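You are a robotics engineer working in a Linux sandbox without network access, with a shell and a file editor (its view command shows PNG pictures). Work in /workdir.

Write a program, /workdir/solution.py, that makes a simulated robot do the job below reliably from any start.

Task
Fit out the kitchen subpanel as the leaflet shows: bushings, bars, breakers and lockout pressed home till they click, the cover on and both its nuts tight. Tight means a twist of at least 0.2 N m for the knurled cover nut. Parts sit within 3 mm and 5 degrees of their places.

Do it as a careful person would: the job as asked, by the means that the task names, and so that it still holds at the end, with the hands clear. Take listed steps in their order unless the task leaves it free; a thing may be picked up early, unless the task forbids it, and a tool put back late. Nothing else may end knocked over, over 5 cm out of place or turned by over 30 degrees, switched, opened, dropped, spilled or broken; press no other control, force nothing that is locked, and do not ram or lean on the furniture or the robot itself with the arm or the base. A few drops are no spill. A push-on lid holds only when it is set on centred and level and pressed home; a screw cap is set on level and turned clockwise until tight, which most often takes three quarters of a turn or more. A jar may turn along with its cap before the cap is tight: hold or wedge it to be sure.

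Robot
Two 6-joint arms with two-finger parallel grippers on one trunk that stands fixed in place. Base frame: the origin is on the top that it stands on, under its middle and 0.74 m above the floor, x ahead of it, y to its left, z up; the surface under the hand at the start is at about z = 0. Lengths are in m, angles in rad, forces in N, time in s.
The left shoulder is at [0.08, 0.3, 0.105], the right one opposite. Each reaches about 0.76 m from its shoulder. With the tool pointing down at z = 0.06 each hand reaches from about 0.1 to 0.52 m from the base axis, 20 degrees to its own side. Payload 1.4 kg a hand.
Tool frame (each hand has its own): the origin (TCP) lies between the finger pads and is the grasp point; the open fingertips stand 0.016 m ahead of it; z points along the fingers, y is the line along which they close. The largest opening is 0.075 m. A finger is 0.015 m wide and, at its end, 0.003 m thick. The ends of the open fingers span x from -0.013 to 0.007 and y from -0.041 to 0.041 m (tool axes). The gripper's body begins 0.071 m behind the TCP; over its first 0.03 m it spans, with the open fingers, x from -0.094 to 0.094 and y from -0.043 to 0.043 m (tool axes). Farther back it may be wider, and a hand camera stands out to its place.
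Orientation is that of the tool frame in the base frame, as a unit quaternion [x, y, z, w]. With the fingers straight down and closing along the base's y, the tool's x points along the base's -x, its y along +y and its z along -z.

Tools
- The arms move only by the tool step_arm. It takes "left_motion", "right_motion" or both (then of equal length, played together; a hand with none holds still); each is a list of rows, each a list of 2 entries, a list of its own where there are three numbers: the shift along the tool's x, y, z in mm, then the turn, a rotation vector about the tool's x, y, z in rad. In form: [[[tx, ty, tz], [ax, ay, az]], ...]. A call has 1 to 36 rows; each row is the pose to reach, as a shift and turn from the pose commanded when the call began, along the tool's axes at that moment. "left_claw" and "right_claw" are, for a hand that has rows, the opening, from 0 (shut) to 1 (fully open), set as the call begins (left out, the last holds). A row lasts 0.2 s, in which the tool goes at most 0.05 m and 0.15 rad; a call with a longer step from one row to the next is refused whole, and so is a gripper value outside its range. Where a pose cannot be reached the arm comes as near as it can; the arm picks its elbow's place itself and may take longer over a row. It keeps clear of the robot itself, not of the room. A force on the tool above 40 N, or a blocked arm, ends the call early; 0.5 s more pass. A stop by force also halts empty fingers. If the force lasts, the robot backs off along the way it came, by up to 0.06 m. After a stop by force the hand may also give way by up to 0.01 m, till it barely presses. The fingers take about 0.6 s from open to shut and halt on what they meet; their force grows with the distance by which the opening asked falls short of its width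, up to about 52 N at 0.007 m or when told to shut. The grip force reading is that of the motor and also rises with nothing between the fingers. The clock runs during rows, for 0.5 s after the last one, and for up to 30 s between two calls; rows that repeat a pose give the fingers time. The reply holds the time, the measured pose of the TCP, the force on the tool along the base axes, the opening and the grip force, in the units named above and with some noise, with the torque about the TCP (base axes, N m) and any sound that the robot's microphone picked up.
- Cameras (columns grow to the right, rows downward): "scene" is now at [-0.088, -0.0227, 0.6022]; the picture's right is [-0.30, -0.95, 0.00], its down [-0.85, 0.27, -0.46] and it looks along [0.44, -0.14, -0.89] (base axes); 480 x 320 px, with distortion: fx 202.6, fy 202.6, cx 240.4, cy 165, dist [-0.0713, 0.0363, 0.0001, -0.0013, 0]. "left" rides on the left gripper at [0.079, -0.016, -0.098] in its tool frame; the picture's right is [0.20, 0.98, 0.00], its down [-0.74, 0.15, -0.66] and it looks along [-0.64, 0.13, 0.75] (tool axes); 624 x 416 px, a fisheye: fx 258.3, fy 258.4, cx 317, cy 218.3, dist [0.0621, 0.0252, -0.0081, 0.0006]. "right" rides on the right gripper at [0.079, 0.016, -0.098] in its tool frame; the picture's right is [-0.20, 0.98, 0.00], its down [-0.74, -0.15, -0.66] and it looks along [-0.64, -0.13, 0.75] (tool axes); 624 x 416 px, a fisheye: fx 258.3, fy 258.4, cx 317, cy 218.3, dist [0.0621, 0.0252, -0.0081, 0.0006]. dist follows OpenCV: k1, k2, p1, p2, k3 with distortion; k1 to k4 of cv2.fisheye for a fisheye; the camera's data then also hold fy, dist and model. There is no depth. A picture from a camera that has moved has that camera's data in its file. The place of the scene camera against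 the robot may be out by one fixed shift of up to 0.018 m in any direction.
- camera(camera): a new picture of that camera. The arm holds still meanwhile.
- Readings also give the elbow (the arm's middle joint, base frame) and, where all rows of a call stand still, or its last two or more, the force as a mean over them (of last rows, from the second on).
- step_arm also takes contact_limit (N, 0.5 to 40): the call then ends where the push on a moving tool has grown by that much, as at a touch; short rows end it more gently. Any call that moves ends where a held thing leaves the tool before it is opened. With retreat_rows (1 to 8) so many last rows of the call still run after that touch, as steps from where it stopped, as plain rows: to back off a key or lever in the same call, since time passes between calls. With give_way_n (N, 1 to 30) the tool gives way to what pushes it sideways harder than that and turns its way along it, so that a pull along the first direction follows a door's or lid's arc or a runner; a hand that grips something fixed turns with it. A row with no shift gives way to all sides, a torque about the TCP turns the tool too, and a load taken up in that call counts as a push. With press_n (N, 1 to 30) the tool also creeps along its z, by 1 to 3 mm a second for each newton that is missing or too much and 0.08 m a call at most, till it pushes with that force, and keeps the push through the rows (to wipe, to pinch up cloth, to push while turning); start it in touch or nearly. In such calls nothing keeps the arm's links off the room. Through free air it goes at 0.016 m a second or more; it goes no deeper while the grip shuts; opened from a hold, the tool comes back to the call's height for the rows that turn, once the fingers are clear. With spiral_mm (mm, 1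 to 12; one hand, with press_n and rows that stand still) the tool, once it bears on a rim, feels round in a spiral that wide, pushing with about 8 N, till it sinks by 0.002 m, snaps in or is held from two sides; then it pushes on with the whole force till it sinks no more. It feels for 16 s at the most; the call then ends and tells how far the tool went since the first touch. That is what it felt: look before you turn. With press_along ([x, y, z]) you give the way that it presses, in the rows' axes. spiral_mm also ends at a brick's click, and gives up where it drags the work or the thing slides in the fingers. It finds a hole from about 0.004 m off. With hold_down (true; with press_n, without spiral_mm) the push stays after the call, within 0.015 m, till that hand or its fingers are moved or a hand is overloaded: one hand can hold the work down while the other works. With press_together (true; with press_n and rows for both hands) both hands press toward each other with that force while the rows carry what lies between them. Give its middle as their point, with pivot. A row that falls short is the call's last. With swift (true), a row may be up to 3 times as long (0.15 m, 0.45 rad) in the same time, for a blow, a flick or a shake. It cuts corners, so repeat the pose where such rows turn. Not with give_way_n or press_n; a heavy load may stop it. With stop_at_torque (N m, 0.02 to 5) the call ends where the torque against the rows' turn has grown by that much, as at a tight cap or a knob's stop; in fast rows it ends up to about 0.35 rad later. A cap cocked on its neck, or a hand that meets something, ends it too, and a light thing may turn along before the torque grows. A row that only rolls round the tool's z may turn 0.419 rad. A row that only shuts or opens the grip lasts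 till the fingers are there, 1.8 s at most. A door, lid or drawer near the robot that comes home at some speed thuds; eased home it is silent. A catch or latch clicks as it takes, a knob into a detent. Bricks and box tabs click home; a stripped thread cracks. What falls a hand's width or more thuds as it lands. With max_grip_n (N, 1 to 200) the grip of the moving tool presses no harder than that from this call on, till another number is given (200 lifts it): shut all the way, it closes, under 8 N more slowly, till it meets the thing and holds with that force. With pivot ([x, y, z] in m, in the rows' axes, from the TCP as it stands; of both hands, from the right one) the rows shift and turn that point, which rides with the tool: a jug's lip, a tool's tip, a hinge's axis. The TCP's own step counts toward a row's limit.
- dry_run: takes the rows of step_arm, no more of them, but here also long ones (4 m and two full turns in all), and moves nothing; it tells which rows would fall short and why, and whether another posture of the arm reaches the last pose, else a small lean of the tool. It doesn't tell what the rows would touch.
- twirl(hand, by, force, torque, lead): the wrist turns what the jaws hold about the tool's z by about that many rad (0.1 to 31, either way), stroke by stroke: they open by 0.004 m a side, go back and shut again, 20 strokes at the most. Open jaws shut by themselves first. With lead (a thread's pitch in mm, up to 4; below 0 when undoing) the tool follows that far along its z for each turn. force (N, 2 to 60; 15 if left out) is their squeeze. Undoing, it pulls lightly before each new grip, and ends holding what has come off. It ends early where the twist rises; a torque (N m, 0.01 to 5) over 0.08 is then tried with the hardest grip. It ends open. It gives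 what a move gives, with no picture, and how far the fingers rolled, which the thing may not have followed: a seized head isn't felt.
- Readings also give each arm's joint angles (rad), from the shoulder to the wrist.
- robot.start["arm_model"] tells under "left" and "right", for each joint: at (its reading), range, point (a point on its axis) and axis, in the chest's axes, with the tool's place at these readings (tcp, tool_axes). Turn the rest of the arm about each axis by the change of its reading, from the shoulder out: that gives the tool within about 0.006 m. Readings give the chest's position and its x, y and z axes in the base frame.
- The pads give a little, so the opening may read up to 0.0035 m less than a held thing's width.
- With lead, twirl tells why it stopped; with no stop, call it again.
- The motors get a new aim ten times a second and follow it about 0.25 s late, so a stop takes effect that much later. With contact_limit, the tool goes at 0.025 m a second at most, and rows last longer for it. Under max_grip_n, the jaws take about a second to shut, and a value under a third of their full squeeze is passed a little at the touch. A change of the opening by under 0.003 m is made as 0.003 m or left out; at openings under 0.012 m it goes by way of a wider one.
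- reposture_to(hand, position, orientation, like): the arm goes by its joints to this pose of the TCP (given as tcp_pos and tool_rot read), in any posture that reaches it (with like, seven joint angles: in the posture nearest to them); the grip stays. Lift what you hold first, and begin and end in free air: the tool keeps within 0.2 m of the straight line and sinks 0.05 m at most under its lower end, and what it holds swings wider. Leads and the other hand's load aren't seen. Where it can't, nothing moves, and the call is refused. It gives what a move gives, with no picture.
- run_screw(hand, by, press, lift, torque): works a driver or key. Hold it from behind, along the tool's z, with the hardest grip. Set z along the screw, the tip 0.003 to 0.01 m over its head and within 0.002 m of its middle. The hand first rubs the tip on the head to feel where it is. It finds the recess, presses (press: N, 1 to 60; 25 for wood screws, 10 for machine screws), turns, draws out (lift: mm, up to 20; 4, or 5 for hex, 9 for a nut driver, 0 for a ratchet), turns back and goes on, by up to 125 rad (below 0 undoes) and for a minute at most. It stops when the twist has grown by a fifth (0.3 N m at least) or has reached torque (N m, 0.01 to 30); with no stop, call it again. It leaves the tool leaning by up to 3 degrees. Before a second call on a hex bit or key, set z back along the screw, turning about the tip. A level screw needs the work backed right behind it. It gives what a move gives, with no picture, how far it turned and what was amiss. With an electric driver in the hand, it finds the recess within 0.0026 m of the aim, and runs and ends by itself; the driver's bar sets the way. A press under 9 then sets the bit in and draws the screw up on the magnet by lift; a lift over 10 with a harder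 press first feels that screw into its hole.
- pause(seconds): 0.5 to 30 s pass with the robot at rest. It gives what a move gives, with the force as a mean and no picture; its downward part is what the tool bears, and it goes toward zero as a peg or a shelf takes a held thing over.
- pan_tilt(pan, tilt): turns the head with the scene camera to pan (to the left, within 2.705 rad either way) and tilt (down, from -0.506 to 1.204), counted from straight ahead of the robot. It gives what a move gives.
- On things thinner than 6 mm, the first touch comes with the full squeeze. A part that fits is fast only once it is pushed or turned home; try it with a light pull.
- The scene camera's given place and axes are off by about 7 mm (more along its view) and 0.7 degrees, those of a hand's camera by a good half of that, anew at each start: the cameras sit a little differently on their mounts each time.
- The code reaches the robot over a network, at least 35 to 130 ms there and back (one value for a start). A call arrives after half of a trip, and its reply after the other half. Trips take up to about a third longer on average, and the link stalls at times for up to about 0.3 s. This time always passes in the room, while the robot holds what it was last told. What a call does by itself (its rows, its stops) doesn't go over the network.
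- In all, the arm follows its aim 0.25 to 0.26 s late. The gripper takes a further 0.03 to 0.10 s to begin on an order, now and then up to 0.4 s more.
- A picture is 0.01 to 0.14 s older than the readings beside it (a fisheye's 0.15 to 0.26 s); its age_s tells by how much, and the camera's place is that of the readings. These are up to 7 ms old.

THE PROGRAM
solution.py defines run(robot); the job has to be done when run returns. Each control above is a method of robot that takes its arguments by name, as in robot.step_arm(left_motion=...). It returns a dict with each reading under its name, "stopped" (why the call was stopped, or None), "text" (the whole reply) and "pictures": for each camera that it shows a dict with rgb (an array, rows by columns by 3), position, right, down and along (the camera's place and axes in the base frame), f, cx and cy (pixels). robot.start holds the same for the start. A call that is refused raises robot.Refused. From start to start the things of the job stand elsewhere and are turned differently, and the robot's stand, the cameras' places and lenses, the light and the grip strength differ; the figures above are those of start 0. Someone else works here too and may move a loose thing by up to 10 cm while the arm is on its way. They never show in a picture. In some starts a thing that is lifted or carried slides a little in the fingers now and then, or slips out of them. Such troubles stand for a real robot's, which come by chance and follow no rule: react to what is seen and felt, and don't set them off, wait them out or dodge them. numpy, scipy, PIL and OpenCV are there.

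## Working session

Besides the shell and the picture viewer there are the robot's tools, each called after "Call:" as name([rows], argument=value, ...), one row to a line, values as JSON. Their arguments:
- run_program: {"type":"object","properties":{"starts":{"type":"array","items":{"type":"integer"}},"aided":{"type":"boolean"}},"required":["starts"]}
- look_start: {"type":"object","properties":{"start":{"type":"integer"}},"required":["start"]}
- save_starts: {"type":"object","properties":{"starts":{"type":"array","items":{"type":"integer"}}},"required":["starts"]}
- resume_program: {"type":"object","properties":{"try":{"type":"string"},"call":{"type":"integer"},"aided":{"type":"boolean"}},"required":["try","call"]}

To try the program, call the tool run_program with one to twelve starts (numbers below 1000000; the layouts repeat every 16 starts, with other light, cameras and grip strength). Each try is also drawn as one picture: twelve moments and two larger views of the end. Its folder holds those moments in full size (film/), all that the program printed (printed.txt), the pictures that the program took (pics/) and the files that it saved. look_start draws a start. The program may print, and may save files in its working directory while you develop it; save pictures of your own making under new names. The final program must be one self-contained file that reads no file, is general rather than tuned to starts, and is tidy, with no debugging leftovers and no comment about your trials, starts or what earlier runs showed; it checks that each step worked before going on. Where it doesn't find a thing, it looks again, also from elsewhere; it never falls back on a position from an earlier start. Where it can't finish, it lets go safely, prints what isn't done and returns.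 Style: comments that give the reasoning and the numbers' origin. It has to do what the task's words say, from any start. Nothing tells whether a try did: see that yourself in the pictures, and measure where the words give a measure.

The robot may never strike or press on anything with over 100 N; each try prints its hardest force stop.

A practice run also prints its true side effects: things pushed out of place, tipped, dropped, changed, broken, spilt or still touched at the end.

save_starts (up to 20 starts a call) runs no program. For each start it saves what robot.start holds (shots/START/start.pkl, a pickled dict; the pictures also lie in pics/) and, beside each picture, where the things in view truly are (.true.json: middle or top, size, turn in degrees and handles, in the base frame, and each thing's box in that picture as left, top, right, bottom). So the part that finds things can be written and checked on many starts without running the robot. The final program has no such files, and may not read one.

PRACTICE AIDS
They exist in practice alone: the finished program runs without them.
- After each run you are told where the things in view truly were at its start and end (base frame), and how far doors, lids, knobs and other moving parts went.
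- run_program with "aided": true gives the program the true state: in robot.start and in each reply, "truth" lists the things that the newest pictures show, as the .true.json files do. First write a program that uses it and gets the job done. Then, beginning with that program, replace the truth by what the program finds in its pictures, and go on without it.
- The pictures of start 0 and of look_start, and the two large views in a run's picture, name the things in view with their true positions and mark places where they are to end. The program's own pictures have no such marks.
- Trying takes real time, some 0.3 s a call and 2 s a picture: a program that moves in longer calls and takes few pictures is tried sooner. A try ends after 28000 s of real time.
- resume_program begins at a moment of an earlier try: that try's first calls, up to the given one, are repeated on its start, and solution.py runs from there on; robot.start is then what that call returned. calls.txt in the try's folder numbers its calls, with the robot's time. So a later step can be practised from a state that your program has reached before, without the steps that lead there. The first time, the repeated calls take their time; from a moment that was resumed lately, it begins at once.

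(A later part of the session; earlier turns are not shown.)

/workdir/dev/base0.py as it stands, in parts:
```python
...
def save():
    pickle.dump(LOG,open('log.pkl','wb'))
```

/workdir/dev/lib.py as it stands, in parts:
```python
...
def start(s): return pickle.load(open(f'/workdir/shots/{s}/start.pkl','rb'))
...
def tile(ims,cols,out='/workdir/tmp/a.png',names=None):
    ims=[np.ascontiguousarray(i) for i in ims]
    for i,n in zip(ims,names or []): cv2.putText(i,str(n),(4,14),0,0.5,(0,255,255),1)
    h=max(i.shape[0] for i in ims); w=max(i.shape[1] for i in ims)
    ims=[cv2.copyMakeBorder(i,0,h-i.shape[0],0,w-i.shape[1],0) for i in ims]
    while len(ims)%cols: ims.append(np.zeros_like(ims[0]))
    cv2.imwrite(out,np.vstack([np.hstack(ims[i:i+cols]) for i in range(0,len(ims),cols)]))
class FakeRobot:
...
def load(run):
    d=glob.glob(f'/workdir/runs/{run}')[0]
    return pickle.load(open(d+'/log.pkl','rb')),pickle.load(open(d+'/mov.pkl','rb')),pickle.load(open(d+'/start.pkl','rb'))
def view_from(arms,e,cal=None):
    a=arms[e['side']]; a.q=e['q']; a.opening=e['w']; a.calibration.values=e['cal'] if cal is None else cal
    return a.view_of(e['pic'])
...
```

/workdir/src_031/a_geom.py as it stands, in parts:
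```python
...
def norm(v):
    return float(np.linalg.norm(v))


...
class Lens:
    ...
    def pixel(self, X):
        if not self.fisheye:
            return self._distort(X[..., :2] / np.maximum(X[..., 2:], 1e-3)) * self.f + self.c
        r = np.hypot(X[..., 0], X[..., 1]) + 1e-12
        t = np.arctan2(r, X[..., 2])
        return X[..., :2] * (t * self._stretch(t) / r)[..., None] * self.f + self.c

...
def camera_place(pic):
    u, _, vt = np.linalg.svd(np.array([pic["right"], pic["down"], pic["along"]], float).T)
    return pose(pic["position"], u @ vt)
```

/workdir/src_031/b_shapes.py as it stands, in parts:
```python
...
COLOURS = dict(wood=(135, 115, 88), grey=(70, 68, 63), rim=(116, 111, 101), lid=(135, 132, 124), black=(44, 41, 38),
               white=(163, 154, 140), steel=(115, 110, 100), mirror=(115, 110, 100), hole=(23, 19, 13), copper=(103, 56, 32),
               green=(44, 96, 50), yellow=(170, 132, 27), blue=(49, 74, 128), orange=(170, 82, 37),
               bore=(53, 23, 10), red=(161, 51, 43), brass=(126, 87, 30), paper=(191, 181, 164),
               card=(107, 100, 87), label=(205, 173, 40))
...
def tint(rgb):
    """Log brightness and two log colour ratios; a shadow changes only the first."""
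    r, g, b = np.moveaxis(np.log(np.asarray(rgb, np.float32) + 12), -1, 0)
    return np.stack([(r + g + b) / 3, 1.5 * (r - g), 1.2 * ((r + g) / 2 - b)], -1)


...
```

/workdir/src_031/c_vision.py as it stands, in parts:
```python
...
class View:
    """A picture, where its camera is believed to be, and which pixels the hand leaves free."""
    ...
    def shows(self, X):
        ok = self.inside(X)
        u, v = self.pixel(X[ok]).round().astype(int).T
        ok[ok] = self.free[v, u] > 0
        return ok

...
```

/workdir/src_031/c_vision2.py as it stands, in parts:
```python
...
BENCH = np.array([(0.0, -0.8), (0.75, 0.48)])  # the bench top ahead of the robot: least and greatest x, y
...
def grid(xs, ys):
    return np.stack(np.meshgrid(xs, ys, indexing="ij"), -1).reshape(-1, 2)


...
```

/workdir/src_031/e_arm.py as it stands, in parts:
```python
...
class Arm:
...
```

```bash
cd /workdir; cat src/c_vision.py src/h_world.py; cat dev/t95.py dev/t92.py dev/lib.py
```

```text
# ----------------------------------------------------------------------------
# Seeing: a shape is laid over a picture and moved until its edges lie on the
# picture's edges.  That gives its pose against the camera to a few tenths of a
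# millimetre, whatever the arm's readings are worth.
# ----------------------------------------------------------------------------

class Thing:
    """A shape at a pose in the base frame."""

    def __init__(self, kind, T, shape=None):
        self.kind, self.T, self.shape = kind, T, shape or SHAPES[kind]
        self.seen_in = None  # the view that its pose comes from
        self.facing = 0.0    # how much better it has fitted this way round than turned about
        self.shunned = []    # poses of the hand from which it wasn't seen or wasn't got
        self.unsure = False  # it may have fallen over, so each look tries all the ways to lie
        self.by_box = None   # its pose in the box's axes, if it can only be seen from elsewhere

    def at(self, T):
        return Thing(self.kind, T, self.shape)

    @property
    def middle(self):
        return apply(self.T, self.shape.middle)

    @property
    def foot(self):
        return apply(self.T, self.shape.points)[:, 2].min()

    @property
    def tipped(self):
        return tilt_of(self.T) > 5 * DEG

    def distance(self, points):
        return self.shape.distance(apply(inv(self.T), points))


# share: how many of the edge points that should show were found; count: how many should show.
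Fit = namedtuple("Fit", "T information share count")
Trace = namedtuple("Trace", "depth thing solid tint")


class View:
    """A picture, where its camera is believed to be, and which pixels the hand leaves free."""

    def __init__(self, pic, place):
        self.lens, self.place = Lens(pic), place
        self.rgb = pic["rgb"].astype(np.float32)
        self.light = tint(cv2.GaussianBlur(self.rgb, (0, 0), 0.8))[..., 0]
        self.free = np.ones(self.rgb.shape[:2], np.uint8)
        if self.lens.fisheye:  # its picture is a disc as wide as the frame
            self.free = cv2.circle(0 * self.free, self.lens.c.round().astype(int), self.lens.size[0] // 2 - 6, 1, -1)

    def pixel(self, X):
        return self.lens.pixel(apply(inv(self.place), X))

    def rays(self, uv):
        return self.lens.ray(uv) @ self.place[:3, :3].T

    def hide(self, points, rim=2):
        """Marks what a convex body with these points hides."""
        hull = cv2.convexHull(self.pixel(points).round().astype(np.int32))
        cv2.fillConvexPoly(self.free, hull, 0)
        cv2.polylines(self.free, [hull], True, 0, 2 * rim)

    def inside(self, X):
        X = apply(inv(self.place), X)
        uv = self.lens.pixel(X)
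        return (X[:, 2] > 0.3 * np.linalg.norm(X, axis=1)) & (uv > 2).all(1) & (uv < np.subtract(self.lens.size, 3)).all(1)

    def shows(self, X):
        ok = self.inside(X)
        u, v = self.pixel(X[ok]).round().astype(int).T
        ok[ok] = self.free[v, u] > 0
        return ok

    def trace(self, things, uv):
        """What the pixels should show if the things stood on the bare bench."""
        rays, eye, n = self.rays(uv), self.place[:3, 3], len(uv)
        out = Trace(np.full(n, np.inf), np.full(n, -1), np.zeros(n, int), np.tile(tint(COLOURS["wood"]), (n, 1)))
        for i, thing in enumerate(things):
            to = thing.middle - eye
            near = np.flatnonzero(to @ to - np.maximum(rays @ to, 0) ** 2 < thing.shape.radius ** 2)
            if len(near):
                depth, solid, face = thing.shape.cast(apply(inv(thing.T), eye), rays[near] @ thing.T[:3, :3])
                first = depth < out.depth[near]
                near, solid, top = near[first], solid[first], np.abs(thing.T[2, :3]).argmax()
                out.depth[near], out.thing[near], out.solid[near] = depth[first], i, solid
                out.tint[near] = thing.shape.tint[solid] - thing.shape.shade[solid] * (face[first, None] != top)
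        return out

    def normals(self, X, D):
        """The pixels of edge points, the normals of their edges, and how broadside the edges are seen."""
        uv = self.pixel(X)
        along = (self.pixel(X + 1e-4 * D) - uv) / 1e-4
        broad = np.linalg.norm(along, axis=1) * np.linalg.norm(X - self.place[:3, 3], axis=1) / self.lens.f[0]
        return uv, unit(along)[:, ::-1] * (-1, 1), broad

    def outline(self, thing, others):
        """The thing's edge points that should show as a step in colour:
        points, normals in the picture, the steps, and weights."""
        eye = self.place[:3, 3]
        edges = thing.shape.edges(apply(inv(thing.T), eye))
        shown = self.shows(apply(thing.T, edges[0]))
        P, D, K, weight = (column[shown] for column in edges)
        X = apply(thing.T, P)
        uv, N, broad = self.normals(X, D @ thing.T[:3, :3].T)
        hits = self.trace([thing] + others, np.vstack([uv + s * N for s in (-0.3, 0.3, -1.6, 1.6)]))
        depth, which, solid, colour = (a.reshape(4, len(P), *a.shape[1:]) for a in hits)
        own = (which[:2] == 0) & (solid[:2] == K)
        hidden = ~own & (depth[:2] < np.linalg.norm(X - eye, axis=1) - 3 * MM)
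        # The lens blurs edges that lie close together into one step, of which this edge must make a fair part.
        own_step, step = colour[1] - colour[0], colour[3] - colour[2]
        alone = np.linalg.norm(step - own_step, axis=1) < 0.5 * np.linalg.norm(step, axis=1)
        # A mere change of shade carries a gleam and shifts with the light.
        mere_shade = np.abs(own_step[:, 1:]).max(1) + np.maximum(np.abs(own_step[:, 0]) - SHADE, 0) < 1e-3
        ok = own.any(0) & ~hidden.any(0) & (broad > 0.3) & (np.linalg.norm(step, axis=1) > 0.17) \
            & (alone | ~mere_shade & ((own_step * step).sum(1) > 0.35 * (step ** 2).sum(1)))
        # Bare metal mirrors the room, so only the picture can tell on which side of its edge it is brighter.
        shiny = thing.shape.shiny[K] & ok
        if shiny.any():
            before, after = (map_coordinates(self.light, (uv + s * N)[shiny].T[::-1], order=1, mode="nearest") for s in (-2, 2))
            step[shiny, 0] = after - before
            step[shiny] = unit(step[shiny] + 1e-6) * np.maximum(np.linalg.norm(step[shiny], axis=1, keepdims=True), 0.25)
        return P[ok], N[ok], step[ok], (weight * np.minimum(1, broad) * np.where(alone & (shiny | ~mere_shade), 1, 0.3))[ok]

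    def find_edges(self, uv, N, step, reach):
        """Along each normal: how far off the expected step in colour lies, and how clear it is."""
        s = np.arange(-reach - 1.5, reach + 1.6, 0.5)
        profile = 0
        for aside in (-1, 0, 1):
            at = (uv[:, None] + s[:, None] * N[:, None] + aside * (N[:, None, ::-1] * (1, -1))).astype(np.float32)
            profile = profile + cv2.remap(self.rgb, at, None, cv2.INTER_CUBIC, borderMode=cv2.BORDER_REPLICATE) / 3
        colour, s, i = tint(np.maximum(profile, 0)), s[2:-2], np.arange(len(uv))
        # The lens spreads an edge so that about 0.45 of a sure step lies within two pixels.
        rise = np.einsum("nsc,nc->ns", colour[:, 4:] - colour[:, :-4], step / (0.45 * (step ** 2).sum(1) + 1e-9)[:, None])
        peak = np.pad((rise[:, 1:-1] >= rise[:, :-2]) & (rise[:, 1:-1] > rise[:, 2:]), ((0, 0), (1, 1)))
        score = peak * np.clip(rise, 0, 1) * np.exp(-0.5 * (s / reach) ** 2)
        j = score.argmax(1)
        # In logs the peak leans to the dark side, so the edge is placed by the plain values.
        across = profile[i, np.minimum(j + 5, len(s) + 3)] - profile[i, np.maximum(j - 1, 0)]
        plain = np.einsum("nsc,nc->ns", profile[:, 4:] - profile[:, :-4], across)
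        mass = np.maximum(plain - 0.5 * plain[i, j, None], 0) * (np.abs(s - s[j, None]) <= 1.6)
        found = (score[i, j] > 0.12) & (mass.sum(1) > 0)
        return (mass * s).sum(1) / (mass.sum(1) + 1e-9), found * np.clip(rise[i, j], 0, 1)

    def adjust(self, T, spread, outline, reaches):
        """Moves the pose T, known to within `spread` (a twist of sigmas), onto the picture's edges,
        seeking them within ever fewer pixels."""
        start, prior = T, np.diag(np.asarray(spread, float) ** -2.0)
        fit = Fit(T, np.zeros((6, 6)), 0.0, 0)
        for reach in reaches:
            P, N, step, weight = outline(T)
            if len(P) < 10:
                return Fit(T, np.zeros((6, 6)), 0.0, len(P))
            local = inv(self.place) @ T
            X = apply(local, P)
            off, clear = self.find_edges(self.lens.pixel(X), N, step, reach)
            A = np.einsum("na,nak->nk", N, self.lens.slope(X)) @ local[:3, :3]
            J, d = np.c_[A, np.cross(P, A)], np.zeros(6)
            # An edge is good to half a pixel, but neighbours err alike: count 60 points at most.
            trust, weight = weight, weight * clear * min(1, 60 / weight.sum()) / 0.5 ** 2
            for scale in reach * np.array([1.0, 0.6, 0.4, 0.3, 0.3]):
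                w = weight / (1 + ((off - J @ d) / scale) ** 2) ** 2
                information = (J.T * w) @ J
                d = np.linalg.solve(information + prior, J.T @ (w * off) + prior @ twist_to(T, start))
            T = moved(T, d)
            fit = Fit(T, information, float(np.average((np.abs(off - J @ d) < 0.9) & (clear > 0.25), weights=trust)), len(P))
        return fit

    def fit(self, thing, others, spread, reaches=(6, 4, 2.5, 2)):
        """The steps at a bar's end are a few mm apart and easily taken for one another, so a bar gets several starts."""
        shifts = np.array([0, -3.5, 3.5, -7, 7] if thing.kind in BARS else [0]) * MM
        fits = [self.adjust(thing.T @ pose((0, y, 0)), spread, lambda T: self.outline(thing.at(T), others), reaches) for y in shifts]
        return max(fits, key=lambda fit: fit.share - 0.025 * (twist_to(thing.T, fit.T)[1] / spread[1]) ** 2)

    def edges_on(self, thing, others):
        """Like `outline`, but the edges that this very picture shows on the thing, screws and print included."""
        root = np.sqrt(cv2.GaussianBlur(self.rgb, (0, 0), 0.8) + 12)  # in roots the grain is the same everywhere
        gy, gx = np.gradient(root, axis=(0, 1))
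        strength = np.sqrt((gx * gx + gy * gy).sum(2))
        around = copy.copy(self)
        around.free = np.ones_like(self.free)
        around.hide(apply(thing.T, thing.shape.points), 5)
        v, u = np.nonzero((strength > 0.16) & (self.free > around.free))
        turn = np.arctan2(2 * (gx * gy).sum(2), (gx * gx - gy * gy).sum(2))[v, u] / 2
        uv, N = np.c_[u, v].astype(float), np.c_[np.cos(turn), np.sin(turn)]

        def beside(image, s):
            return map_coordinates(image, (uv + s * N).T[::-1], order=1, mode="nearest")

        ridge = strength[v, u] > np.maximum(beside(strength, -1), beside(strength, 1))
        uv, N = uv[ridge], N[ridge]
        step = np.stack([beside(channel, 2) - beside(channel, -2) for channel in np.moveaxis(tint(root ** 2 - 12), 2, 0)], 1)
        off, clear = self.find_edges(uv, N, step, 1.5)
        uv = uv + off[:, None] * N
        sides = [self.trace([thing] + others, uv + s * N) for s in (-2.5, 0, 2.5)]
        depth = np.min([np.where(side.thing == 0, side.depth, np.inf) for side in sides], 0)
        ok = np.isfinite(depth) & (clear > 0.5) & (np.abs(off) < 1)
        P = apply(inv(thing.T), self.place[:3, 3] + self.rays(uv[ok]) * depth[ok, None])
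        return P, N[ok], step[ok], np.minimum(1, np.linalg.norm(step[ok], axis=1) / 0.3)


def spread_of(shift, height, tilt, turn):
    """Sigmas of a pose, from mm and degrees."""
    return np.array([shift * MM, shift * MM, height * MM, tilt * DEG, tilt * DEG, turn * DEG])


def spread_for(T, spread):
    """Sigmas along and about the outer axes, as sigmas in T's own."""
    return np.sqrt(np.kron(np.eye(2), T[:3, :3].T) ** 2 @ spread ** 2)


# ----------------------------------------------------------------------------
# What is known about the bench.
# ----------------------------------------------------------------------------

NEAR = 0.42  # beyond this distance from a hand's camera a part is too few pixels to trust


def upright(T):
    return flat(T[0, 3], T[1, 3], yaw_of(T), T[2, 3])


class World:
    def __init__(self, arms):
        self.robot_parts = [Thing("mast", np.eye(4))] + [Thing("pedestal", pose(arm.chain.base)) for arm in arms]
        self.box = self.leaflet = None
        self.fitted, self.loose = [], []  # the steps done, and the parts that stand about
        self.upset = False                # something has gone wrong, so parts may have fallen

    def fixed(self):
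        return [thing for thing in (self.box, self.leaflet) if thing] + self.robot_parts

    def things(self, but=None):
        return self.fixed() + [part for part in self.loose if part is not but]

    def of_kind(self, kind):
        return [part for part in self.loose if part.kind == kind]

    def in_box(self, part):
        return (np.abs(apply(inv(self.box.T), part.middle)[:2]) < (0.09, 0.125)).all()

    def add_to_box(self, done):
        """From now on the part counts as a piece of the box."""
        self.fitted.append(done)
        solids = [s._replace(lo=s.lo + step.seat[:3, 3], hi=s.hi + step.seat[:3, 3])
                  for step in self.fitted for s in SHAPES[step.kind].solids]
        self.box = Thing("box", self.box.T, Shape(box_solids() + solids, 4 * MM))

    def missing(self, held=()):
        """The kinds of which fewer are known than the job still needs."""
        kinds = [step.kind for step in STEPS if not any(step is done for done in self.fitted)]
        # The gaudy kinds first: once known, they can't be taken for pale or dark ones.
        order = ("yellow", "blue", "bushing", "lockout", "ground", "cover", "white", "main", "neutral", "nut")
        return [kind for kind in order if len(self.of_kind(kind)) + held.count(kind) < kinds.count(kind)]

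    def first_sight_of_box(self, view, turns):
        """The best fit of the box in a view whose camera may be centimetres and degrees off."""
        finder, best = Finder(view), Fit(None, None, 0.0, 0)
        guesses = [g for patch in finder.patches("box", [], 3) for g in finder.poses_at("box", patch, [], turns)]
        mark = pose(np.array(MARKS["box"].middle) * MM)
        for _, T in sorted(guesses, key=lambda guess: -guess[0])[:3]:
            if not view.lens.fisheye:
                fits = [view.fit(Thing("box", T), [], spread_of(15, 2, 0.7, 5), (4, 3, 2, 2))]
            else:
                starts = [T @ mark @ pose(R=rot(np.array(tilt) * DEG)) @ inv(mark)
                          for tilt in ((0, 0, 0), (4, 0, 0), (-4, 0, 0), (0, 4, 0), (0, -4, 0))]
                fits = (view.fit(Thing("box", S), [], spread_of(20, 15, 5, 5), (16, 16, 12, 8, 5, 3, 2, 2)) for S in starts)
            for fit in fits:
                if fit.count > 150 and fit.share > best.share:
                    best = fit
                if best.share > 0.62:
                    return best
        return best if best.share > 0.5 else None

    def see_box(self, arm, view, held=()):
        """Where the box seems to be in this view, which also goes into the arm's calibration."""
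        for reaches in ((8, 5, 3, 2, 2), (20, 14, 10, 6, 4, 2, 2)):
            fit = view.fit(self.box, self.things()[1:] + list(held), spread_of(6, 6, 1.5, 1.5), reaches)
            dev_print("    box", round(fit.share, 2), fit.count, (twist_to(self.box.T, fit.T) * TW).round(1))  #DEV
            if fit.share > 0.5 and fit.count > 80:
                arm.calibration.note_box(arm.q, view, fit)
                return fit.T
        return None

    @staticmethod
    def note(part, finder, others):
        finder.face(part, others)
        part.T, part.seen_in = settled(part.kind, part.T), finder.view

    def update(self, view, held=()):
        """Refits the loose parts in view, forgets those that are gone and seeks those not known."""
        finder, eye, held = Finder(view, self.upset), view.place[:3, 3], list(held)
        if self.leaflet:
            fit = view.fit(self.leaflet, self.things()[:1] + self.loose, spread_of(8, 2, 0.3, 2), (8, 5, 3, 2))
            if fit.share > 0.5 and fit.count > 30 and norm(self.leaflet.middle - eye) < NEAR:
                self.leaflet.T = upright(fit.T)
        for part in sorted(self.loose, key=lambda part: norm(part.middle - eye)):
            distance, others = norm(part.middle - eye), self.things(part) + held
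            if distance > NEAR or len(view.outline(part, others)[0]) < FEW + 4:
                continue
            surety, fit = finder.refind(part, others)
            dev_print("    see", part.kind, round(surety, 2), round(fit.share, 2), fit.count, round(distance, 2), (twist_to(part.T, fit.T) * TW).round(1)) if surety < 0.08 else 0  #DEV
            if surety > 0:
                part.T = fit.T
                self.note(part, finder, others)
            if surety < -0.12 and fit.share < 0.55 or part.kind in BARS and overlap(part, self.of_kind("cover")):
                self.loose.remove(part)  # the cover's white strip can pass for a bar
        for kind in self.missing([thing.kind for thing in held]):
            for part in finder.search(kind, self.things() + held, NEAR):
                if kind in self.missing([thing.kind for thing in held]):
                    self.note(part, finder, self.things() + held)
                    part.unsure = self.upset
                    self.loose.append(part)
                    dev_print("    new", kind, part.T[:3, 3].round(3), round(yaw_of(part.T) / DEG), "up", part.T[2, :3].round(2), round(part.foot / MM, 1))  #DEV
from lib import *
def pic_of(path):
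    d=json.load(open(path+'.json')); d['rgb']=cv2.imread(path+'.png')[...,::-1].copy(); return d
ims=[]
for n in sys.argv[2:]:
    pic=pic_of(f'/workdir/runs/{sys.argv[1]}/pics/{n}_scene'); v=View(pic,camera_place(pic)); f=Finder(v)
    P=f.patches('box',[],3); print(n,'patches',np.round(P,3).tolist())
    g=sorted([g for p in P for g in f.poses_at('box',p,[],np.arange(-42,43,6)*DEG)],key=lambda g:-g[0])
    for m,T in g[:3]:
        fit=v.fit(Thing('box',T),[],spread_of(15,2,0.7,5),(4,3,2,2)); print('   match %.2f'%m,T[:2,3],round(yaw_of(T)/DEG),'share %.2f n %d'%(fit.share,fit.count),fit.T[:3,3])
    ims+=[draw(v,[],1.25,1),cv2.resize(np.uint8(np.dstack([f.likeness('green'),f.likeness('wood'),f.likeness('grey')])*255),None,fx=1.25,fy=1.25)]
tile(ims,2)
from lib import *
# the box from the scene picture of each saved start
class A: pass
for s in sorted(int(os.path.basename(d)) for d in glob.glob('/workdir/shots/*')):
    st=start(s); pic=st['pictures']['scene']; v=View(pic,camera_place(pic)); t0=time.time()
    w=World([]); fit=w.first_sight_of_box(v,np.arange(-42,43,6)*DEG)
    print(s,fit and (round(fit.share,2),fit.T[:2,3].round(2).tolist(),round(yaw_of(fit.T)/DEG)),end='; ',flush=True)
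import os,sys,pickle,json,glob,time
os.environ['OMP_NUM_THREADS']='1'; os.environ['OPENBLAS_NUM_THREADS']='1'
for _f in sorted(glob.glob('/workdir/src/*.py')): exec(compile(open(_f).read(),_f,'exec'))
np.set_printoptions(suppress=True,linewidth=190,precision=3)
TW=np.array([1000]*3+[1/DEG]*3)
NAME={'subpanel cover':'cover','cable bushing':'bushing','white neutral bar':'neutral','green ground bar':'ground','wide main breaker':'main','yellow topped breaker':'yellow','blue topped breaker':'blue','white topped breaker':'white','knurled cover nut':'nut'}
def start(s): return pickle.load(open(f'/workdir/shots/{s}/start.pkl','rb'))
def truth(s):
    th={}
    for c in ('scene','left','right'):
        for t in json.load(open(f'/workdir/shots/{s%16}/pics/000_{c}.true.json'))['things']:
            if t['name'] in NAME: th[(NAME[t['name']],tuple(t['centre']))]=t['yaw']+90
    return [Thing(k[0],flat(k[1][0],k[1][1],v*DEG)) for k,v in th.items()]
def draw(view,things,sc=2,gamma=0.75,pts=()):
    im=cv2.resize(view.rgb[...,::-1],None,fx=sc,fy=sc,interpolation=cv2.INTER_CUBIC); im=np.clip((np.maximum(im,0)/255.)**gamma*270,0,255).astype(np.uint8)
    for t in things:
        P=view.outline(t,[o for o in things if o is not t])[0]
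        for u in view.pixel(apply(t.T,P)): cv2.circle(im,tuple(((u+0.5)*sc-0.5).round().astype(int)),1 if sc>3 else 0,(255,0,255),-1)
    for u in pts: cv2.circle(im,tuple(((u+0.5)*sc-0.5).round().astype(int)),1 if sc>3 else 0,(0,255,255),-1)
    return np.ascontiguousarray(im[::-1,::-1] if view.lens.fisheye else im)
def tile(ims,cols,out='/workdir/tmp/a.png',names=None):
    ims=[np.ascontiguousarray(i) for i in ims]
    for i,n in zip(ims,names or []): cv2.putText(i,str(n),(4,14),0,0.5,(0,255,255),1)
    h=max(i.shape[0] for i in ims); w=max(i.shape[1] for i in ims)
    ims=[cv2.copyMakeBorder(i,0,h-i.shape[0],0,w-i.shape[1],0) for i in ims]
    while len(ims)%cols: ims.append(np.zeros_like(ims[0]))
    cv2.imwrite(out,np.vstack([np.hstack(ims[i:i+cols]) for i in range(0,len(ims),cols)]))
class FakeRobot:
    def __init__(self,st): self.start=st
def dev_picture(*a): pass
def dev_print(*a): print(*a)
def dev_tag(*a): pass
def dev_checkpoint(*a): pass
def dev_move(*a): pass
def load(run):
    d=glob.glob(f'/workdir/runs/{run}')[0]
    return pickle.load(open(d+'/log.pkl','rb')),pickle.load(open(d+'/mov.pkl','rb')),pickle.load(open(d+'/start.pkl','rb'))
def view_from(arms,e,cal=None):
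    a=arms[e['side']]; a.q=e['q']; a.opening=e['w']; a.calibration.values=e['cal'] if cal is None else cal
    return a.view_of(e['pic'])
def labelled():
    for e in pickle.load(open('/workdir/tmp/set.pkl','rb')):
        v=View(e['pic'],e['place']); v.free=e['free']
        loose=[]
        for k,T,sh in e['loose']:
            t=Thing(k,T); t.sh=sh; loose.append(t)
        yield e,v,[Thing(k,T) for k,T in e['fixed']],loose
def dev_candidate(*a): pass
def world_of(run,i):
    """the World at picture i: fitted steps are read from dev.txt"""
    import re
    log,mov,st=load(run); arms={k:Arm(FakeRobot(st),k) for k in ('left','right')}; return log,arms,fitted_at(run)
def fitted_at(run):
    import re
    out=[]; k=None
    for l in open(glob.glob(f'/workdir/runs/{run}')[0]+'/dev.txt'):
        if '=====' in l: k=int(l.split('=====')[1].split()[0])
        if 'DONE' in l: out.append((int(re.search(r' p(\d+)',l).group(1)),k))
    return out
def box_at(log,arms,fitted,i):
    w=World(list(arms.values())); w.box=Thing('box',log[min(i,len(log)-1)]['things'][0][1])
    for p,k in fitted:
        if p<=i: w.add_to_box(STEPS[k])
    return w
def residual_picture(v,t,others,sc=3,gamma=0.6,reach=3):
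    im=draw(v,[],sc,gamma)[::-1,::-1].copy(); P,N,step,w=v.outline(t,others); uv=v.pixel(apply(t.T,P)); off,cl=v.find_edges(uv,N,step,reach)
    for u,n,o,c in zip(uv,N,off,cl):
        p=tuple(((u+0.5)*sc-0.5).round().astype(int)); good=c>0.25 and abs(o)<0.9
        cv2.circle(im,p,1 if sc<5 else 2,(0,255,0) if good else (255,0,255) if c>0.25 else (0,0,255),-1)
        if c>0.25 and not good: cv2.line(im,p,tuple(((u+o*n+0.5)*sc-0.5).round().astype(int)),(255,255,0),1)
    return im[::-1,::-1].copy()
_BOXES={}
def box_shape(fitted):
    key=tuple(fitted)
    if key not in _BOXES:
        w=World([]); w.box=Thing('box',np.eye(4))
        for k in fitted: w.add_to_box(STEPS[k])
        _BOXES[key]=w.box.shape
    return _BOXES[key]
def set2():
    for e in pickle.load(open('/workdir/tmp/set2.pkl','rb')):
        v=View(e['pic'],e['place']); v.free=e['free']
        yield e,v,Thing('box',e['box'],box_shape(e['fitted'])),[Thing(*t) for t in e['things']],[Thing(*t) for t in e['held']]
def dev_trouble(t): print('TROUBLE',t)
def job_for(s):
    job=Job(FakeRobot(start(s))); w=job.world; b,l=pickle.load(open('/workdir/tmp/layouts2.pkl','rb'))[s]
    w.box,w.leaflet,w.loose=Thing('box',b),Thing('leaflet',l),truth(s); return job
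def job_ckpt(run,call):
    g={}; exec(open('/workdir/dev/devlog.py').read().split('def dev_restore')[1].split('def dev_truth')[0].join(['def dev_restore','']),globals(),g)
    globals().update(_pk=pickle,_JOB=[None],Counting=lambda r,st,n: FakeRobot(st))
    return g['dev_restore'](None,run,call)
def set3(kind):
    for e in pickle.load(open('/workdir/tmp/set3.pkl','rb')):
        if e['kind']!=kind: continue
        v=View(e['pic'],e['place']); v.free=e['free']
        yield e['name'],v,Thing(kind,e['T']),[Thing(k,T,box_shape(e['fitted']) if k=='box' else None) for k,T in e['others']]
def crop_at(v,X,half=26,sc=3):
    u=v.pixel(X[None])[0]; im=cv2.getRectSubPix(v.rgb[...,::-1].copy(),(2*half,2*half),(float(u[0]),float(u[1])))
    im=cv2.resize(im,None,fx=sc,fy=sc,interpolation=cv2.INTER_CUBIC); return np.clip((np.maximum(im,0)/255.)**0.75*270,0,255).astype(np.uint8)[::-1,::-1].copy()
```

```bash
cd /workdir; cat src/i_job.py
```

```text
# ----------------------------------------------------------------------------
# Getting to know the place.
# ----------------------------------------------------------------------------

# Views of the box that exercise every joint: the point looked at (mm, box axes), the way the
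# camera faces (degrees), its distance (m), and the hand's lean outward and sideways.
CALIBRATION_VIEWS = dict(
    right=[(-10, 0, 0, 0.27, 0, 0), (-10, 0, 85, 0.25, 0, 0), (0, 0, 30, 0.26, 0.5, 0.25), (-30, -30, -45, 0.22, 0, 0)],
    left=[(0, 30, -60, 0.28, 0, 0), (0, 30, -110, 0.26, 0, 0), (0, 40, -10, 0.26, 0, 0), (-20, 20, -55, 0.3, 0.6, 0.2)])
PARKED_SWING = dict(right=-60 * DEG, left=40 * DEG)  # out of the other arm's way and of the scene camera's
CELLS = np.c_[grid(*(np.arange(a + 0.02, b, 0.02) for a, b in BENCH.T))]
CELLS = np.c_[CELLS, np.full(len(CELLS), 0.01)]


class Explorer:
    def __init__(self, robot):
        self.robot = robot
        self.right, self.left = self.arms = Arm(robot, "right"), Arm(robot, "left")
        self.world = World(self.arms)
        self.out = None  # the arm that is at work; the other one is parked
        self.last_seen = np.zeros(3)  # where the part at work was last known to be

    def obstacles(self, arm, but=None):
        other = self.left if arm is self.right else self.right
        return self.world.things(but) + [Thing("parked arm", flat(*other.chain.base[:2], PARKED_SWING[other.side]))]

    def parked(self, arm):
        return tucked(arm, np.r_[PARKED_SWING[arm.side], np.zeros(5)])

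    def go(self, arm, goal, opening=None, but=None):
        """Through the air to the joint angles `goal`."""
        if self.out not in (None, arm):
            self.go(self.out, self.parked(self.out))
        self.out = arm
        hand = arm.hand(max(arm.opening, opening or 0), arm.held)
        way = None if goal is None else route(arm, goal, self.obstacles(arm, but), hand)
        if way is None:
            raise Trouble(f"no clear way for the {arm.side} arm")
        arm.follow(way, opening, 0.6 if arm.held else 1.0)

    def scene_view(self, pan, tilt):
        self.robot.pan_tilt(pan=pan, tilt=tilt)
        pic = self.robot.camera(camera="scene")["pictures"]["scene"]
        return View(pic, camera_place(pic))

    def find_box(self):
        """The box and the leaflet, roughly, from the head.  Returns the view that showed them."""
        pic = self.robot.start["pictures"]["scene"]
        others = (self.scene_view(pan, tilt) for tilt in (1.1, 0.85) for pan in (-0.5, 0.0, 0.5))
        for view in itertools.chain([View(pic, camera_place(pic))], others):
            fit = self.world.first_sight_of_box(view, np.arange(-42, 43, 6) * DEG)
            if fit:
                self.world.box = Thing("box", flat(*fit.T[:2, 3], yaw_of(fit.T)))
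                self.world.leaflet = Thing("leaflet", Finder(view).leaflet(self.world.box)[1])
                return view
        raise Trouble("the box isn't to be seen")

    def calibrate(self, arm):
        world, calibration = self.world, arm.calibration
        view, fit = arm.find_fingers(arm.view_of(self.robot.start["pictures"][arm.side]))
        dev_print(arm.side, "fingers", fit.share)  #DEV
        if fit.share > 0.6:
            calibration.note_fingers(view, fit)
            calibration.refit(world.box.T)
        views = CALIBRATION_VIEWS[arm.side]
        for k, (x, y, yaw, distance, lean, side) in enumerate(views * 2):
            if k >= len(views) and len(calibration.sightings) >= 3:
                return
            point, distance = apply(world.box.T, (x * MM, y * MM, 0.02)), distance + 0.02 * (k >= len(views))
            goal = vantage(arm, point, yaw_of(world.box.T) + yaw * DEG, distance, self.obstacles(arm), lean, side)
            if goal is None:
                continue
            self.go(arm, goal)
            view = arm.look()
            if not calibration.sightings or world.see_box(arm, view) is None:
                fit = world.first_sight_of_box(view, yaw_of(world.box.T) + np.arange(-12, 13, 3) * DEG)
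                dev_print("    first sight", fit and (round(fit.share, 2), twist_to(world.box.T, fit.T) * TW))  #DEV
                if fit:
                    calibration.note_box(arm.q, view, fit)
            calibration.refit(world.box.T)
        if len(calibration.sightings) < 2:
            raise Trouble(f"the {arm.side} hand's camera doesn't find the box")

    def get_ready(self):
        world = self.world
        scene = self.find_box()
        dev_tag("cal")  #DEV
        self.out = self.left
        # The arm tells better than the head where the box is, so all that the head saw moves along.
        self.right.calibration.spread[10:12] = 20 * MM
        self.calibrate(self.right)
        shift = self.right.calibration.drift() * (1, 1, 0)
        self.right.calibration.values[10:13] -= shift
        world.box.T, world.leaflet.T, scene.place = (shifted(T, -shift) for T in (world.box.T, world.leaflet.T, scene.place))
        self.calibrate(self.left)
        # The hands look first where the head sees something that is neither wood nor known.
        interest, shown = np.full(len(CELLS), 0.3), scene.shows(CELLS)
        uv = scene.pixel(CELLS[shown])
        wood = cv2.erode(Finder(scene).likeness("wood"), np.ones((5, 5)))[tuple(uv.round().astype(int).T[::-1])]
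        interest[shown] = np.where(scene.trace(world.fixed(), uv).thing < 0, 1.03 - np.clip(2 * wood, 0, 1), 0.1)
        self.survey(interest, world.missing, 16)

    def stations(self, arm):
        """Places to look at the bench from, each with the cells that it shows well."""
        pic = self.robot.start["pictures"][arm.side]
        for swing, radius, turn in itertools.product(np.arange(-80, 61, 14) * DEG, (0.17, 0.3, 0.43, 0.56), (0, -0.8, 0.8)):
            point = arm.chain.base + (radius * math.cos(swing), radius * math.sin(swing), 0.02)
            q = vantage(arm, point, swing + turn, 0.26, self.obstacles(arm)) if on_bench(point[:2]) else None
            if q is not None:
                view = arm.view_of(pic, q)
                shown = view.shows(CELLS) & (np.linalg.norm(CELLS - view.place[:3, 3], axis=1) < 0.34)
                shown[shown] = view.trace(self.world.fixed(), view.pixel(CELLS[shown])).thing < 0
                yield arm, q, shown

    def seek(self, kind):
        """Looks for a part that is lost, first round where it last was."""
        near = np.exp(-0.5 * (np.linalg.norm((CELLS - self.last_seen)[:, :2], axis=1) / 0.07) ** 2)
        self.survey(0.02 + near, lambda: kind in self.world.missing(), 12)

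    def survey(self, interest, wanted, most):
        """Looks from wherever most of the interesting cells show, till nothing is wanted any more."""
        dev_tag("survey")  #DEV
        stations = [station for arm in self.arms if not arm.held for station in self.stations(arm)]
        for _ in range(most):
            if not wanted() or not stations:
                return
            gains = [interest[shown].sum() / (1 + 0.3 * abs(q[0] - arm.q[0]) + 0.3 * abs(q[5]) + 1.5 * (arm is not self.out))
                     for arm, q, shown in stations]
            arm, q, shown = stations.pop(int(np.argmax(gains)))
            try:
                self.go(arm, q, FULL_OPENING)
            except Trouble:
                continue
            self.world.update(arm.look())
            interest[shown] *= 0.2
            dev_print("survey", arm.side, q.round(2), "missing", self.world.missing())  #DEV
```

Call:
save_starts(starts=[233,1000,1001,1002,1003,1004,1005,1006,1007,1008,1009,1010,1011,1012,1013,1014,1015,1016,1017,1018])

```text
shots/233: start.pkl, pics/000_scene.true.json, pics/000_right.true.json, pics/000_left.true.json
shots/1000: start.pkl, pics/000_scene.true.json, pics/000_right.true.json, pics/000_left.true.json
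shots/1001: start.pkl, pics/000_scene.true.json, pics/000_right.true.json, pics/000_left.true.json
shots/1002: start.pkl, pics/000_scene.true.json, pics/000_right.true.json, pics/000_left.true.json
shots/1003: start.pkl, pics/000_scene.true.json, pics/000_right.true.json, pics/000_left.true.json
shots/1004: start.pkl, pics/000_scene.true.json, pics/000_right.true.json, pics/000_left.true.json
shots/1005: start.pkl, pics/000_scene.true.json, pics/000_right.true.json, pics/000_left.true.json
shots/1006: start.pkl, pics/000_scene.true.json, pics/000_right.true.json, pics/000_left.true.json
shots/1007: start.pkl, pics/000_scene.true.json, pics/000_right.true.json, pics/000_left.true.json
shots/1008: start.pkl, pics/000_scene.true.json, pics/000_right.true.json, pics/000_left.true.json
shots/1009: start.pkl, pics/000_scene.true.json, pics/000_right.true.json, pics/000_left.true.json
shots/1010: start.pkl, pics/000_scene.true.json, pics/000_right.true.json, pics/000_left.true.json
shots/1011: start.pkl, pics/000_scene.true.json, pics/000_right.true.json, pics/000_left.true.json
shots/1012: start.pkl, pics/000_scene.true.json, pics/000_right.true.json, pics/000_left.true.json
shots/1013: start.pkl, pics/000_scene.true.json, pics/000_right.true.json, pics/000_left.true.json
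shots/1014: start.pkl, pics/000_scene.true.json, pics/000_right.true.json, pics/000_left.true.json
shots/1015: start.pkl, pics/000_scene.true.json, pics/000_right.true.json, pics/000_left.true.json
shots/1016: start.pkl, pics/000_scene.true.json, pics/000_right.true.json, pics/000_left.true.json
shots/1017: start.pkl, pics/000_scene.true.json, pics/000_right.true.json, pics/000_left.true.json
shots/1018: start.pkl, pics/000_scene.true.json, pics/000_right.true.json, pics/000_left.true.json
```

```bash
cd /workdir; ls shots | tr '\n' ' '; ls runs | tr '\n' ' ' | tail -c 600; df -h /workdir | tail -1
```

```text
0 1 10 1000 1001 1002 1003 1004 1005 1006 1007 1008 1009 1010 1011 1012 1013 1014 1015 1016 1017 1018 11 12 13 14 15 2 233 3 4 5 6 7 8 9 3 024_start101 024_start106 025_start114 025_start115 025_start120 025_start124 026_start200 026_start201 026_start202 026_start203 026_start204 026_start205 026_start206 026_start207 026_start208 026_start209 026_start210 026_start211 027_start203 027_start211 028_start209 028_start211 028_start212 028_start213 028_start214 028_start215 028_start216 028_start217 028_start218 028_start219 028_start220 028_start221 029_start214 030_start214 031_start222 031_start223 031_start224 031_start225 031_start226 031_start227 031_start228 031_start229 031_start230 031_start231 031_start232 031_start233 /dev/vda        252G  4.4G   77G   6% /
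```

Call:
save_starts(starts=[1019,1020,1021,1022,1023,1024,1025,1026,1027,1028,1029,1030,1031,1032,1033,1034,1035,1036,1037,1038])

```text
shots/1019: start.pkl, pics/000_scene.true.json, pics/000_right.true.json, pics/000_left.true.json
shots/1020: start.pkl, pics/000_scene.true.json, pics/000_right.true.json, pics/000_left.true.json
shots/1021: start.pkl, pics/000_scene.true.json, pics/000_right.true.json, pics/000_left.true.json
shots/1022: start.pkl, pics/000_scene.true.json, pics/000_right.true.json, pics/000_left.true.json
shots/1023: start.pkl, pics/000_scene.true.json, pics/000_right.true.json, pics/000_left.true.json
shots/1024: start.pkl, pics/000_scene.true.json, pics/000_right.true.json, pics/000_left.true.json
shots/1025: start.pkl, pics/000_scene.true.json, pics/000_right.true.json, pics/000_left.true.json
shots/1026: start.pkl, pics/000_scene.true.json, pics/000_right.true.json, pics/000_left.true.json
shots/1027: start.pkl, pics/000_scene.true.json, pics/000_right.true.json, pics/000_left.true.json
shots/1028: start.pkl, pics/000_scene.true.json, pics/000_right.true.json, pics/000_left.true.json
shots/1029: start.pkl, pics/000_scene.true.json, pics/000_right.true.json, pics/000_left.true.json
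shots/1030: start.pkl, pics/000_scene.true.json, pics/000_right.true.json, pics/000_left.true.json
shots/1031: start.pkl, pics/000_scene.true.json, pics/000_right.true.json, pics/000_left.true.json
shots/1032: start.pkl, pics/000_scene.true.json, pics/000_right.true.json, pics/000_left.true.json
shots/1033: start.pkl, pics/000_scene.true.json, pics/000_right.true.json, pics/000_left.true.json
shots/1034: start.pkl, pics/000_scene.true.json, pics/000_right.true.json, pics/000_left.true.json
shots/1035: start.pkl, pics/000_scene.true.json, pics/000_right.true.json, pics/000_left.true.json
shots/1036: start.pkl, pics/000_scene.true.json, pics/000_right.true.json, pics/000_left.true.json
shots/1037: start.pkl, pics/000_scene.true.json, pics/000_right.true.json, pics/000_left.true.json
shots/1038: start.pkl, pics/000_scene.true.json, pics/000_right.true.json, pics/000_left.true.json
```

Call:
save_starts(starts=[1039,1040,1041,1042,1043,1044,1045,1046,1047,1048,1049,1050,1051,1052,1053,1054,1055,1056,1057,1058])

```text
shots/1039: start.pkl, pics/000_scene.true.json, pics/000_right.true.json, pics/000_left.true.json
shots/1040: start.pkl, pics/000_scene.true.json, pics/000_right.true.json, pics/000_left.true.json
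shots/1041: start.pkl, pics/000_scene.true.json, pics/000_right.true.json, pics/000_left.true.json
shots/1042: start.pkl, pics/000_scene.true.json, pics/000_right.true.json, pics/000_left.true.json
shots/1043: start.pkl, pics/000_scene.true.json, pics/000_right.true.json, pics/000_left.true.json
shots/1044: start.pkl, pics/000_scene.true.json, pics/000_right.true.json, pics/000_left.true.json
shots/1045: start.pkl, pics/000_scene.true.json, pics/000_right.true.json, pics/000_left.true.json
shots/1046: start.pkl, pics/000_scene.true.json, pics/000_right.true.json, pics/000_left.true.json
shots/1047: start.pkl, pics/000_scene.true.json, pics/000_right.true.json, pics/000_left.true.json
shots/1048: start.pkl, pics/000_scene.true.json, pics/000_right.true.json, pics/000_left.true.json
shots/1049: start.pkl, pics/000_scene.true.json, pics/000_right.true.json, pics/000_left.true.json
shots/1050: start.pkl, pics/000_scene.true.json, pics/000_right.true.json, pics/000_left.true.json
shots/1051: start.pkl, pics/000_scene.true.json, pics/000_right.true.json, pics/000_left.true.json
shots/1052: start.pkl, pics/000_scene.true.json, pics/000_right.true.json, pics/000_left.true.json
shots/1053: start.pkl, pics/000_scene.true.json, pics/000_right.true.json, pics/000_left.true.json
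shots/1054: start.pkl, pics/000_scene.true.json, pics/000_right.true.json, pics/000_left.true.json
shots/1055: start.pkl, pics/000_scene.true.json, pics/000_right.true.json, pics/000_left.true.json
shots/1056: start.pkl, pics/000_scene.true.json, pics/000_right.true.json, pics/000_left.true.json
shots/1057: start.pkl, pics/000_scene.true.json, pics/000_right.true.json, pics/000_left.true.json
shots/1058: start.pkl, pics/000_scene.true.json, pics/000_right.true.json, pics/000_left.true.json
```

Call:
save_starts(starts=[1059,1060,1061,1062,1063,1064,1065,1066,1067,1068,1069,1070,1071,1072,1073,1074,1075,1076,1077,1078])

```text
shots/1059: start.pkl, pics/000_scene.true.json, pics/000_right.true.json, pics/000_left.true.json
shots/1060: start.pkl, pics/000_scene.true.json, pics/000_right.true.json, pics/000_left.true.json
shots/1061: start.pkl, pics/000_scene.true.json, pics/000_right.true.json, pics/000_left.true.json
shots/1062: start.pkl, pics/000_scene.true.json, pics/000_right.true.json, pics/000_left.true.json
shots/1063: start.pkl, pics/000_scene.true.json, pics/000_right.true.json, pics/000_left.true.json
shots/1064: start.pkl, pics/000_scene.true.json, pics/000_right.true.json, pics/000_left.true.json
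shots/1065: start.pkl, pics/000_scene.true.json, pics/000_right.true.json, pics/000_left.true.json
shots/1066: start.pkl, pics/000_scene.true.json, pics/000_right.true.json, pics/000_left.true.json
shots/1067: start.pkl, pics/000_scene.true.json, pics/000_right.true.json, pics/000_left.true.json
shots/1068: start.pkl, pics/000_scene.true.json, pics/000_right.true.json, pics/000_left.true.json
shots/1069: start.pkl, pics/000_scene.true.json, pics/000_right.true.json, pics/000_left.true.json
shots/1070: start.pkl, pics/000_scene.true.json, pics/000_right.true.json, pics/000_left.true.json
shots/1071: start.pkl, pics/000_scene.true.json, pics/000_right.true.json, pics/000_left.true.json
shots/1072: start.pkl, pics/000_scene.true.json, pics/000_right.true.json, pics/000_left.true.json
shots/1073: start.pkl, pics/000_scene.true.json, pics/000_right.true.json, pics/000_left.true.json
shots/1074: start.pkl, pics/000_scene.true.json, pics/000_right.true.json, pics/000_left.true.json
shots/1075: start.pkl, pics/000_scene.true.json, pics/000_right.true.json, pics/000_left.true.json
shots/1076: start.pkl, pics/000_scene.true.json, pics/000_right.true.json, pics/000_left.true.json
shots/1077: start.pkl, pics/000_scene.true.json, pics/000_right.true.json, pics/000_left.true.json
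shots/1078: start.pkl, pics/000_scene.true.json, pics/000_right.true.json, pics/000_left.true.json
```

```bash
cd /workdir/dev; cat > t96.py <<'E'
from lib import *
# raw tint of the bench in each saved start's three pictures
rows=[]
for s in sorted(int(os.path.basename(d)) for d in glob.glob('/workdir/shots/*')):
    st=start(s); r=[s]
    for c in ('scene','left','right'):
        pic=st['pictures'][c]; v=View(pic,camera_place(pic))
        rgb = cv2.GaussianBlur(v.rgb, (0, 0), 0.7)
        spots = np.c_[grid(*np.linspace(*BENCH, 90).T), np.zeros(90 * 90)]
        u, w = v.pixel(spots[v.shows(spots)]).round().astype(int).T
        t=tint(rgb[w,u]); 
        # mode
        H,xe,ye=np.histogram2d(t[:,1],t[:,2],60,[(-0.5,1),(-0.5,1)]); H=cv2.GaussianBlur(H,(0,0),1.5); i,j=np.unravel_index(H.argmax(),H.shape)
        m=np.array([xe[i],ye[j]])+0.0125
        for _ in range(3): k=np.linalg.norm(t[:,1:]-m,axis=1)<0.1; m=np.median(t[k,1:],0)
        r+=[np.median(t[k,0]),*m,k.mean(),np.linalg.norm(m-tint(COLOURS['wood'])[1:])]
    rows.append(r)
R=np.array(rows); np.save('/workdir/tmp/casts.npy',R)
print(tint(COLOURS['wood']),tint(COLOURS['paper']),tint(COLOURS['rim']),tint(COLOURS['grey']))
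for c,n in enumerate(('scene','left','right')):
    A=R[:,1+5*c:6+5*c]; print(n,'mean',A.mean(0),'sd',A.std(0),'min',A.min(0),'max',A.max(0))
    print('   worst',[(int(R[i,0]),A[i].round(2).tolist()) for i in np.argsort(-A[:,4])[:5]])
E
python t96.py
```

```text
[4.813 0.219 0.375] [5.249 0.076 0.141] [4.797 0.06  0.126] [4.369 0.037 0.092]
scene mean [4.845 0.221 0.383 0.523 0.065] sd [0.101 0.057 0.056 0.015 0.047] min [ 4.607 -0.08   0.154  0.459  0.003] max [5.112 0.35  0.492 0.549 0.372]
   worst [(233, [4.87, -0.08, 0.15, 0.52, 0.37]), (1013, [4.75, 0.35, 0.49, 0.54, 0.18]), (1007, [4.93, 0.32, 0.49, 0.53, 0.15]), (1010, [4.76, 0.32, 0.46, 0.53, 0.13]), (1012, [4.92, 0.12, 0.29, 0.54, 0.13])]
left mean [4.801 0.237 0.397 0.595 0.06 ] sd [0.104 0.043 0.048 0.035 0.037] min [4.576 0.116 0.26  0.514 0.002] max [5.062 0.308 0.506 0.683 0.152]
   worst [(1047, [4.98, 0.3, 0.51, 0.62, 0.15]), (1017, [4.88, 0.29, 0.5, 0.62, 0.15]), (1076, [4.64, 0.12, 0.27, 0.62, 0.14]), (6, [4.9, 0.13, 0.26, 0.62, 0.14]), (1034, [4.79, 0.14, 0.26, 0.53, 0.14])]
right mean [4.376 0.09  0.157 0.484 0.26 ] sd [0.173 0.065 0.085 0.032 0.088] min [ 3.941 -0.163 -0.088  0.403  0.016] max [5.029 0.278 0.473 0.559 0.6  ]
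   worst [(1046, [4.61, -0.16, -0.09, 0.54, 0.6]), (1030, [4.43, -0.01, 0.01, 0.54, 0.43]), (1071, [4.31, -0.03, 0.05, 0.46, 0.41]), (6, [4.52, 0.01, 0.05, 0.54, 0.38]), (1041, [4.4, -0.01, 0.07, 0.47, 0.38])]
```

```bash
cd /workdir/dev; cat > t97.py <<'E'
from lib import *
# mode of the bench's tint in each hand picture of a run
def mode(v):
    rgb = cv2.GaussianBlur(v.rgb, (0, 0), 0.7)
    spots = np.c_[grid(*np.linspace(*BENCH, 90).T), np.zeros(90 * 90)]
    u, w = v.pixel(spots[v.shows(spots)]).round().astype(int).T
    t=tint(rgb[w,u])
    H,xe,ye=np.histogram2d(t[:,1],t[:,2],60,[(-0.5,1),(-0.5,1)]); H=cv2.GaussianBlur(H,(0,0),1.5); i,j=np.unravel_index(H.argmax(),H.shape)
    m=np.array([xe[i],ye[j]])+0.0125
    for _ in range(3): k=np.linalg.norm(t[:,1:]-m,axis=1)<0.1; m=np.median(t[k,1:],0)
    return np.r_[np.median(t[k,0]),m,k.mean(),len(t)]
for run in sys.argv[1:]:
    log,mov,st=load(run); arms={k:Arm(FakeRobot(st),k) for k in ('left','right')}
    for side in ('right','left'):
        M=np.array([mode(view_from(arms,e)) for e in log if e['side']==side])
        if len(M)==0: continue
        med=np.median(M,0); d=np.linalg.norm(M[:,1:3]-med[1:3],axis=1)
        print(run,side,len(M),'median',med.round(2),'first',d[:4].round(2),'off>0.1: %d'%(d>0.1).sum(),'sd of rest',M[d<0.1,:3].std(0).round(3))
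E
python t97.py 031_start22{2,3,4,5,6,7} 031_start23{1,2}
python - <<'E'
from lib import *
ims=[start(s)['pictures'][c]['rgb'][...,::-1] for s,c in ((233,'scene'),(1013,'scene'),(1046,'scene'),(1046,'right'),(1046,'left'),(1030,'right'))]
tile([cv2.resize(i,(480,320)) for i in ims],3)
E
```

```text
031_start222 right 100 median [   4.88    0.18    0.33    0.58 2408.5 ] first [0.   0.3  0.01 0.01] off>0.1: 15 sd of rest [0.054 0.007 0.008]
031_start222 left 24 median [   4.86    0.23    0.37    0.59 2655.5 ] first [0.01 0.28 0.01 0.01] off>0.1: 5 sd of rest [0.067 0.006 0.007]
031_start223 right 107 median [   4.93    0.25    0.41    0.56 2304.  ] first [0.   0.29 0.01 0.01] off>0.1: 11 sd of rest [0.062 0.007 0.006]
031_start223 left 44 median [   4.77    0.23    0.39    0.53 2346.  ] first [0.01 0.28 0.   0.3 ] off>0.1: 15 sd of rest [0.068 0.005 0.007]
031_start224 right 97 median [   4.91    0.22    0.39    0.53 2508.  ] first [0.   0.29 0.3  0.02] off>0.1: 16 sd of rest [0.08  0.009 0.007]
031_start224 left 28 median [   4.75    0.21    0.38    0.6  3307.  ] first [0.27 0.28 0.   0.01] off>0.1: 11 sd of rest [0.073 0.004 0.006]
031_start225 right 138 median [   5.      0.26    0.39    0.5  2905.5 ] first [0.02 0.25 0.26 0.03] off>0.1: 35 sd of rest [0.075 0.01  0.018]
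031_start225 left 22 median [   4.94    0.17    0.29    0.57 3306.  ] first [0.24 0.24 0.04 0.27] off>0.1: 10 sd of rest [0.048 0.007 0.013]
031_start226 right 125 median [   4.88    0.26    0.4     0.58 2487.  ] first [0.   0.3  0.01 0.01] off>0.1: 26 sd of rest [0.06  0.006 0.006]
031_start226 left 25 median [   4.93    0.23    0.37    0.54 1786.  ] first [0.   0.29 0.   0.01] off>0.1: 2 sd of rest [0.05  0.003 0.003]
031_start227 right 114 median [   4.94    0.21    0.38    0.58 2124.  ] first [0.   0.3  0.01 0.02] off>0.1: 14 sd of rest [0.067 0.01  0.008]
031_start227 left 32 median [   4.91    0.26    0.43    0.58 1933.5 ] first [0.03 0.03 0.02 0.3 ] off>0.1: 14 sd of rest [0.066 0.009 0.009]
031_start231 right 118 median [   4.82    0.18    0.32    0.62 2369.  ] first [0.   0.3  0.01 0.01] off>0.1: 6 sd of rest [0.076 0.004 0.005]
031_start231 left 30 median [   4.81    0.14    0.29    0.57 2554.  ] first [0.01 0.02 0.01 0.01] off>0.1: 13 sd of rest [0.067 0.005 0.009]
031_start232 right 159 median [   4.81    0.24    0.39    0.59 2338.  ] first [0.   0.3  0.01 0.  ] off>0.1: 18 sd of rest [0.058 0.008 0.008]
031_start232 left 20 median [   4.81    0.29    0.45    0.59 2300.  ] first [0.   0.   0.   0.31] off>0.1: 1 sd of rest [0.052 0.005 0.005]
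```

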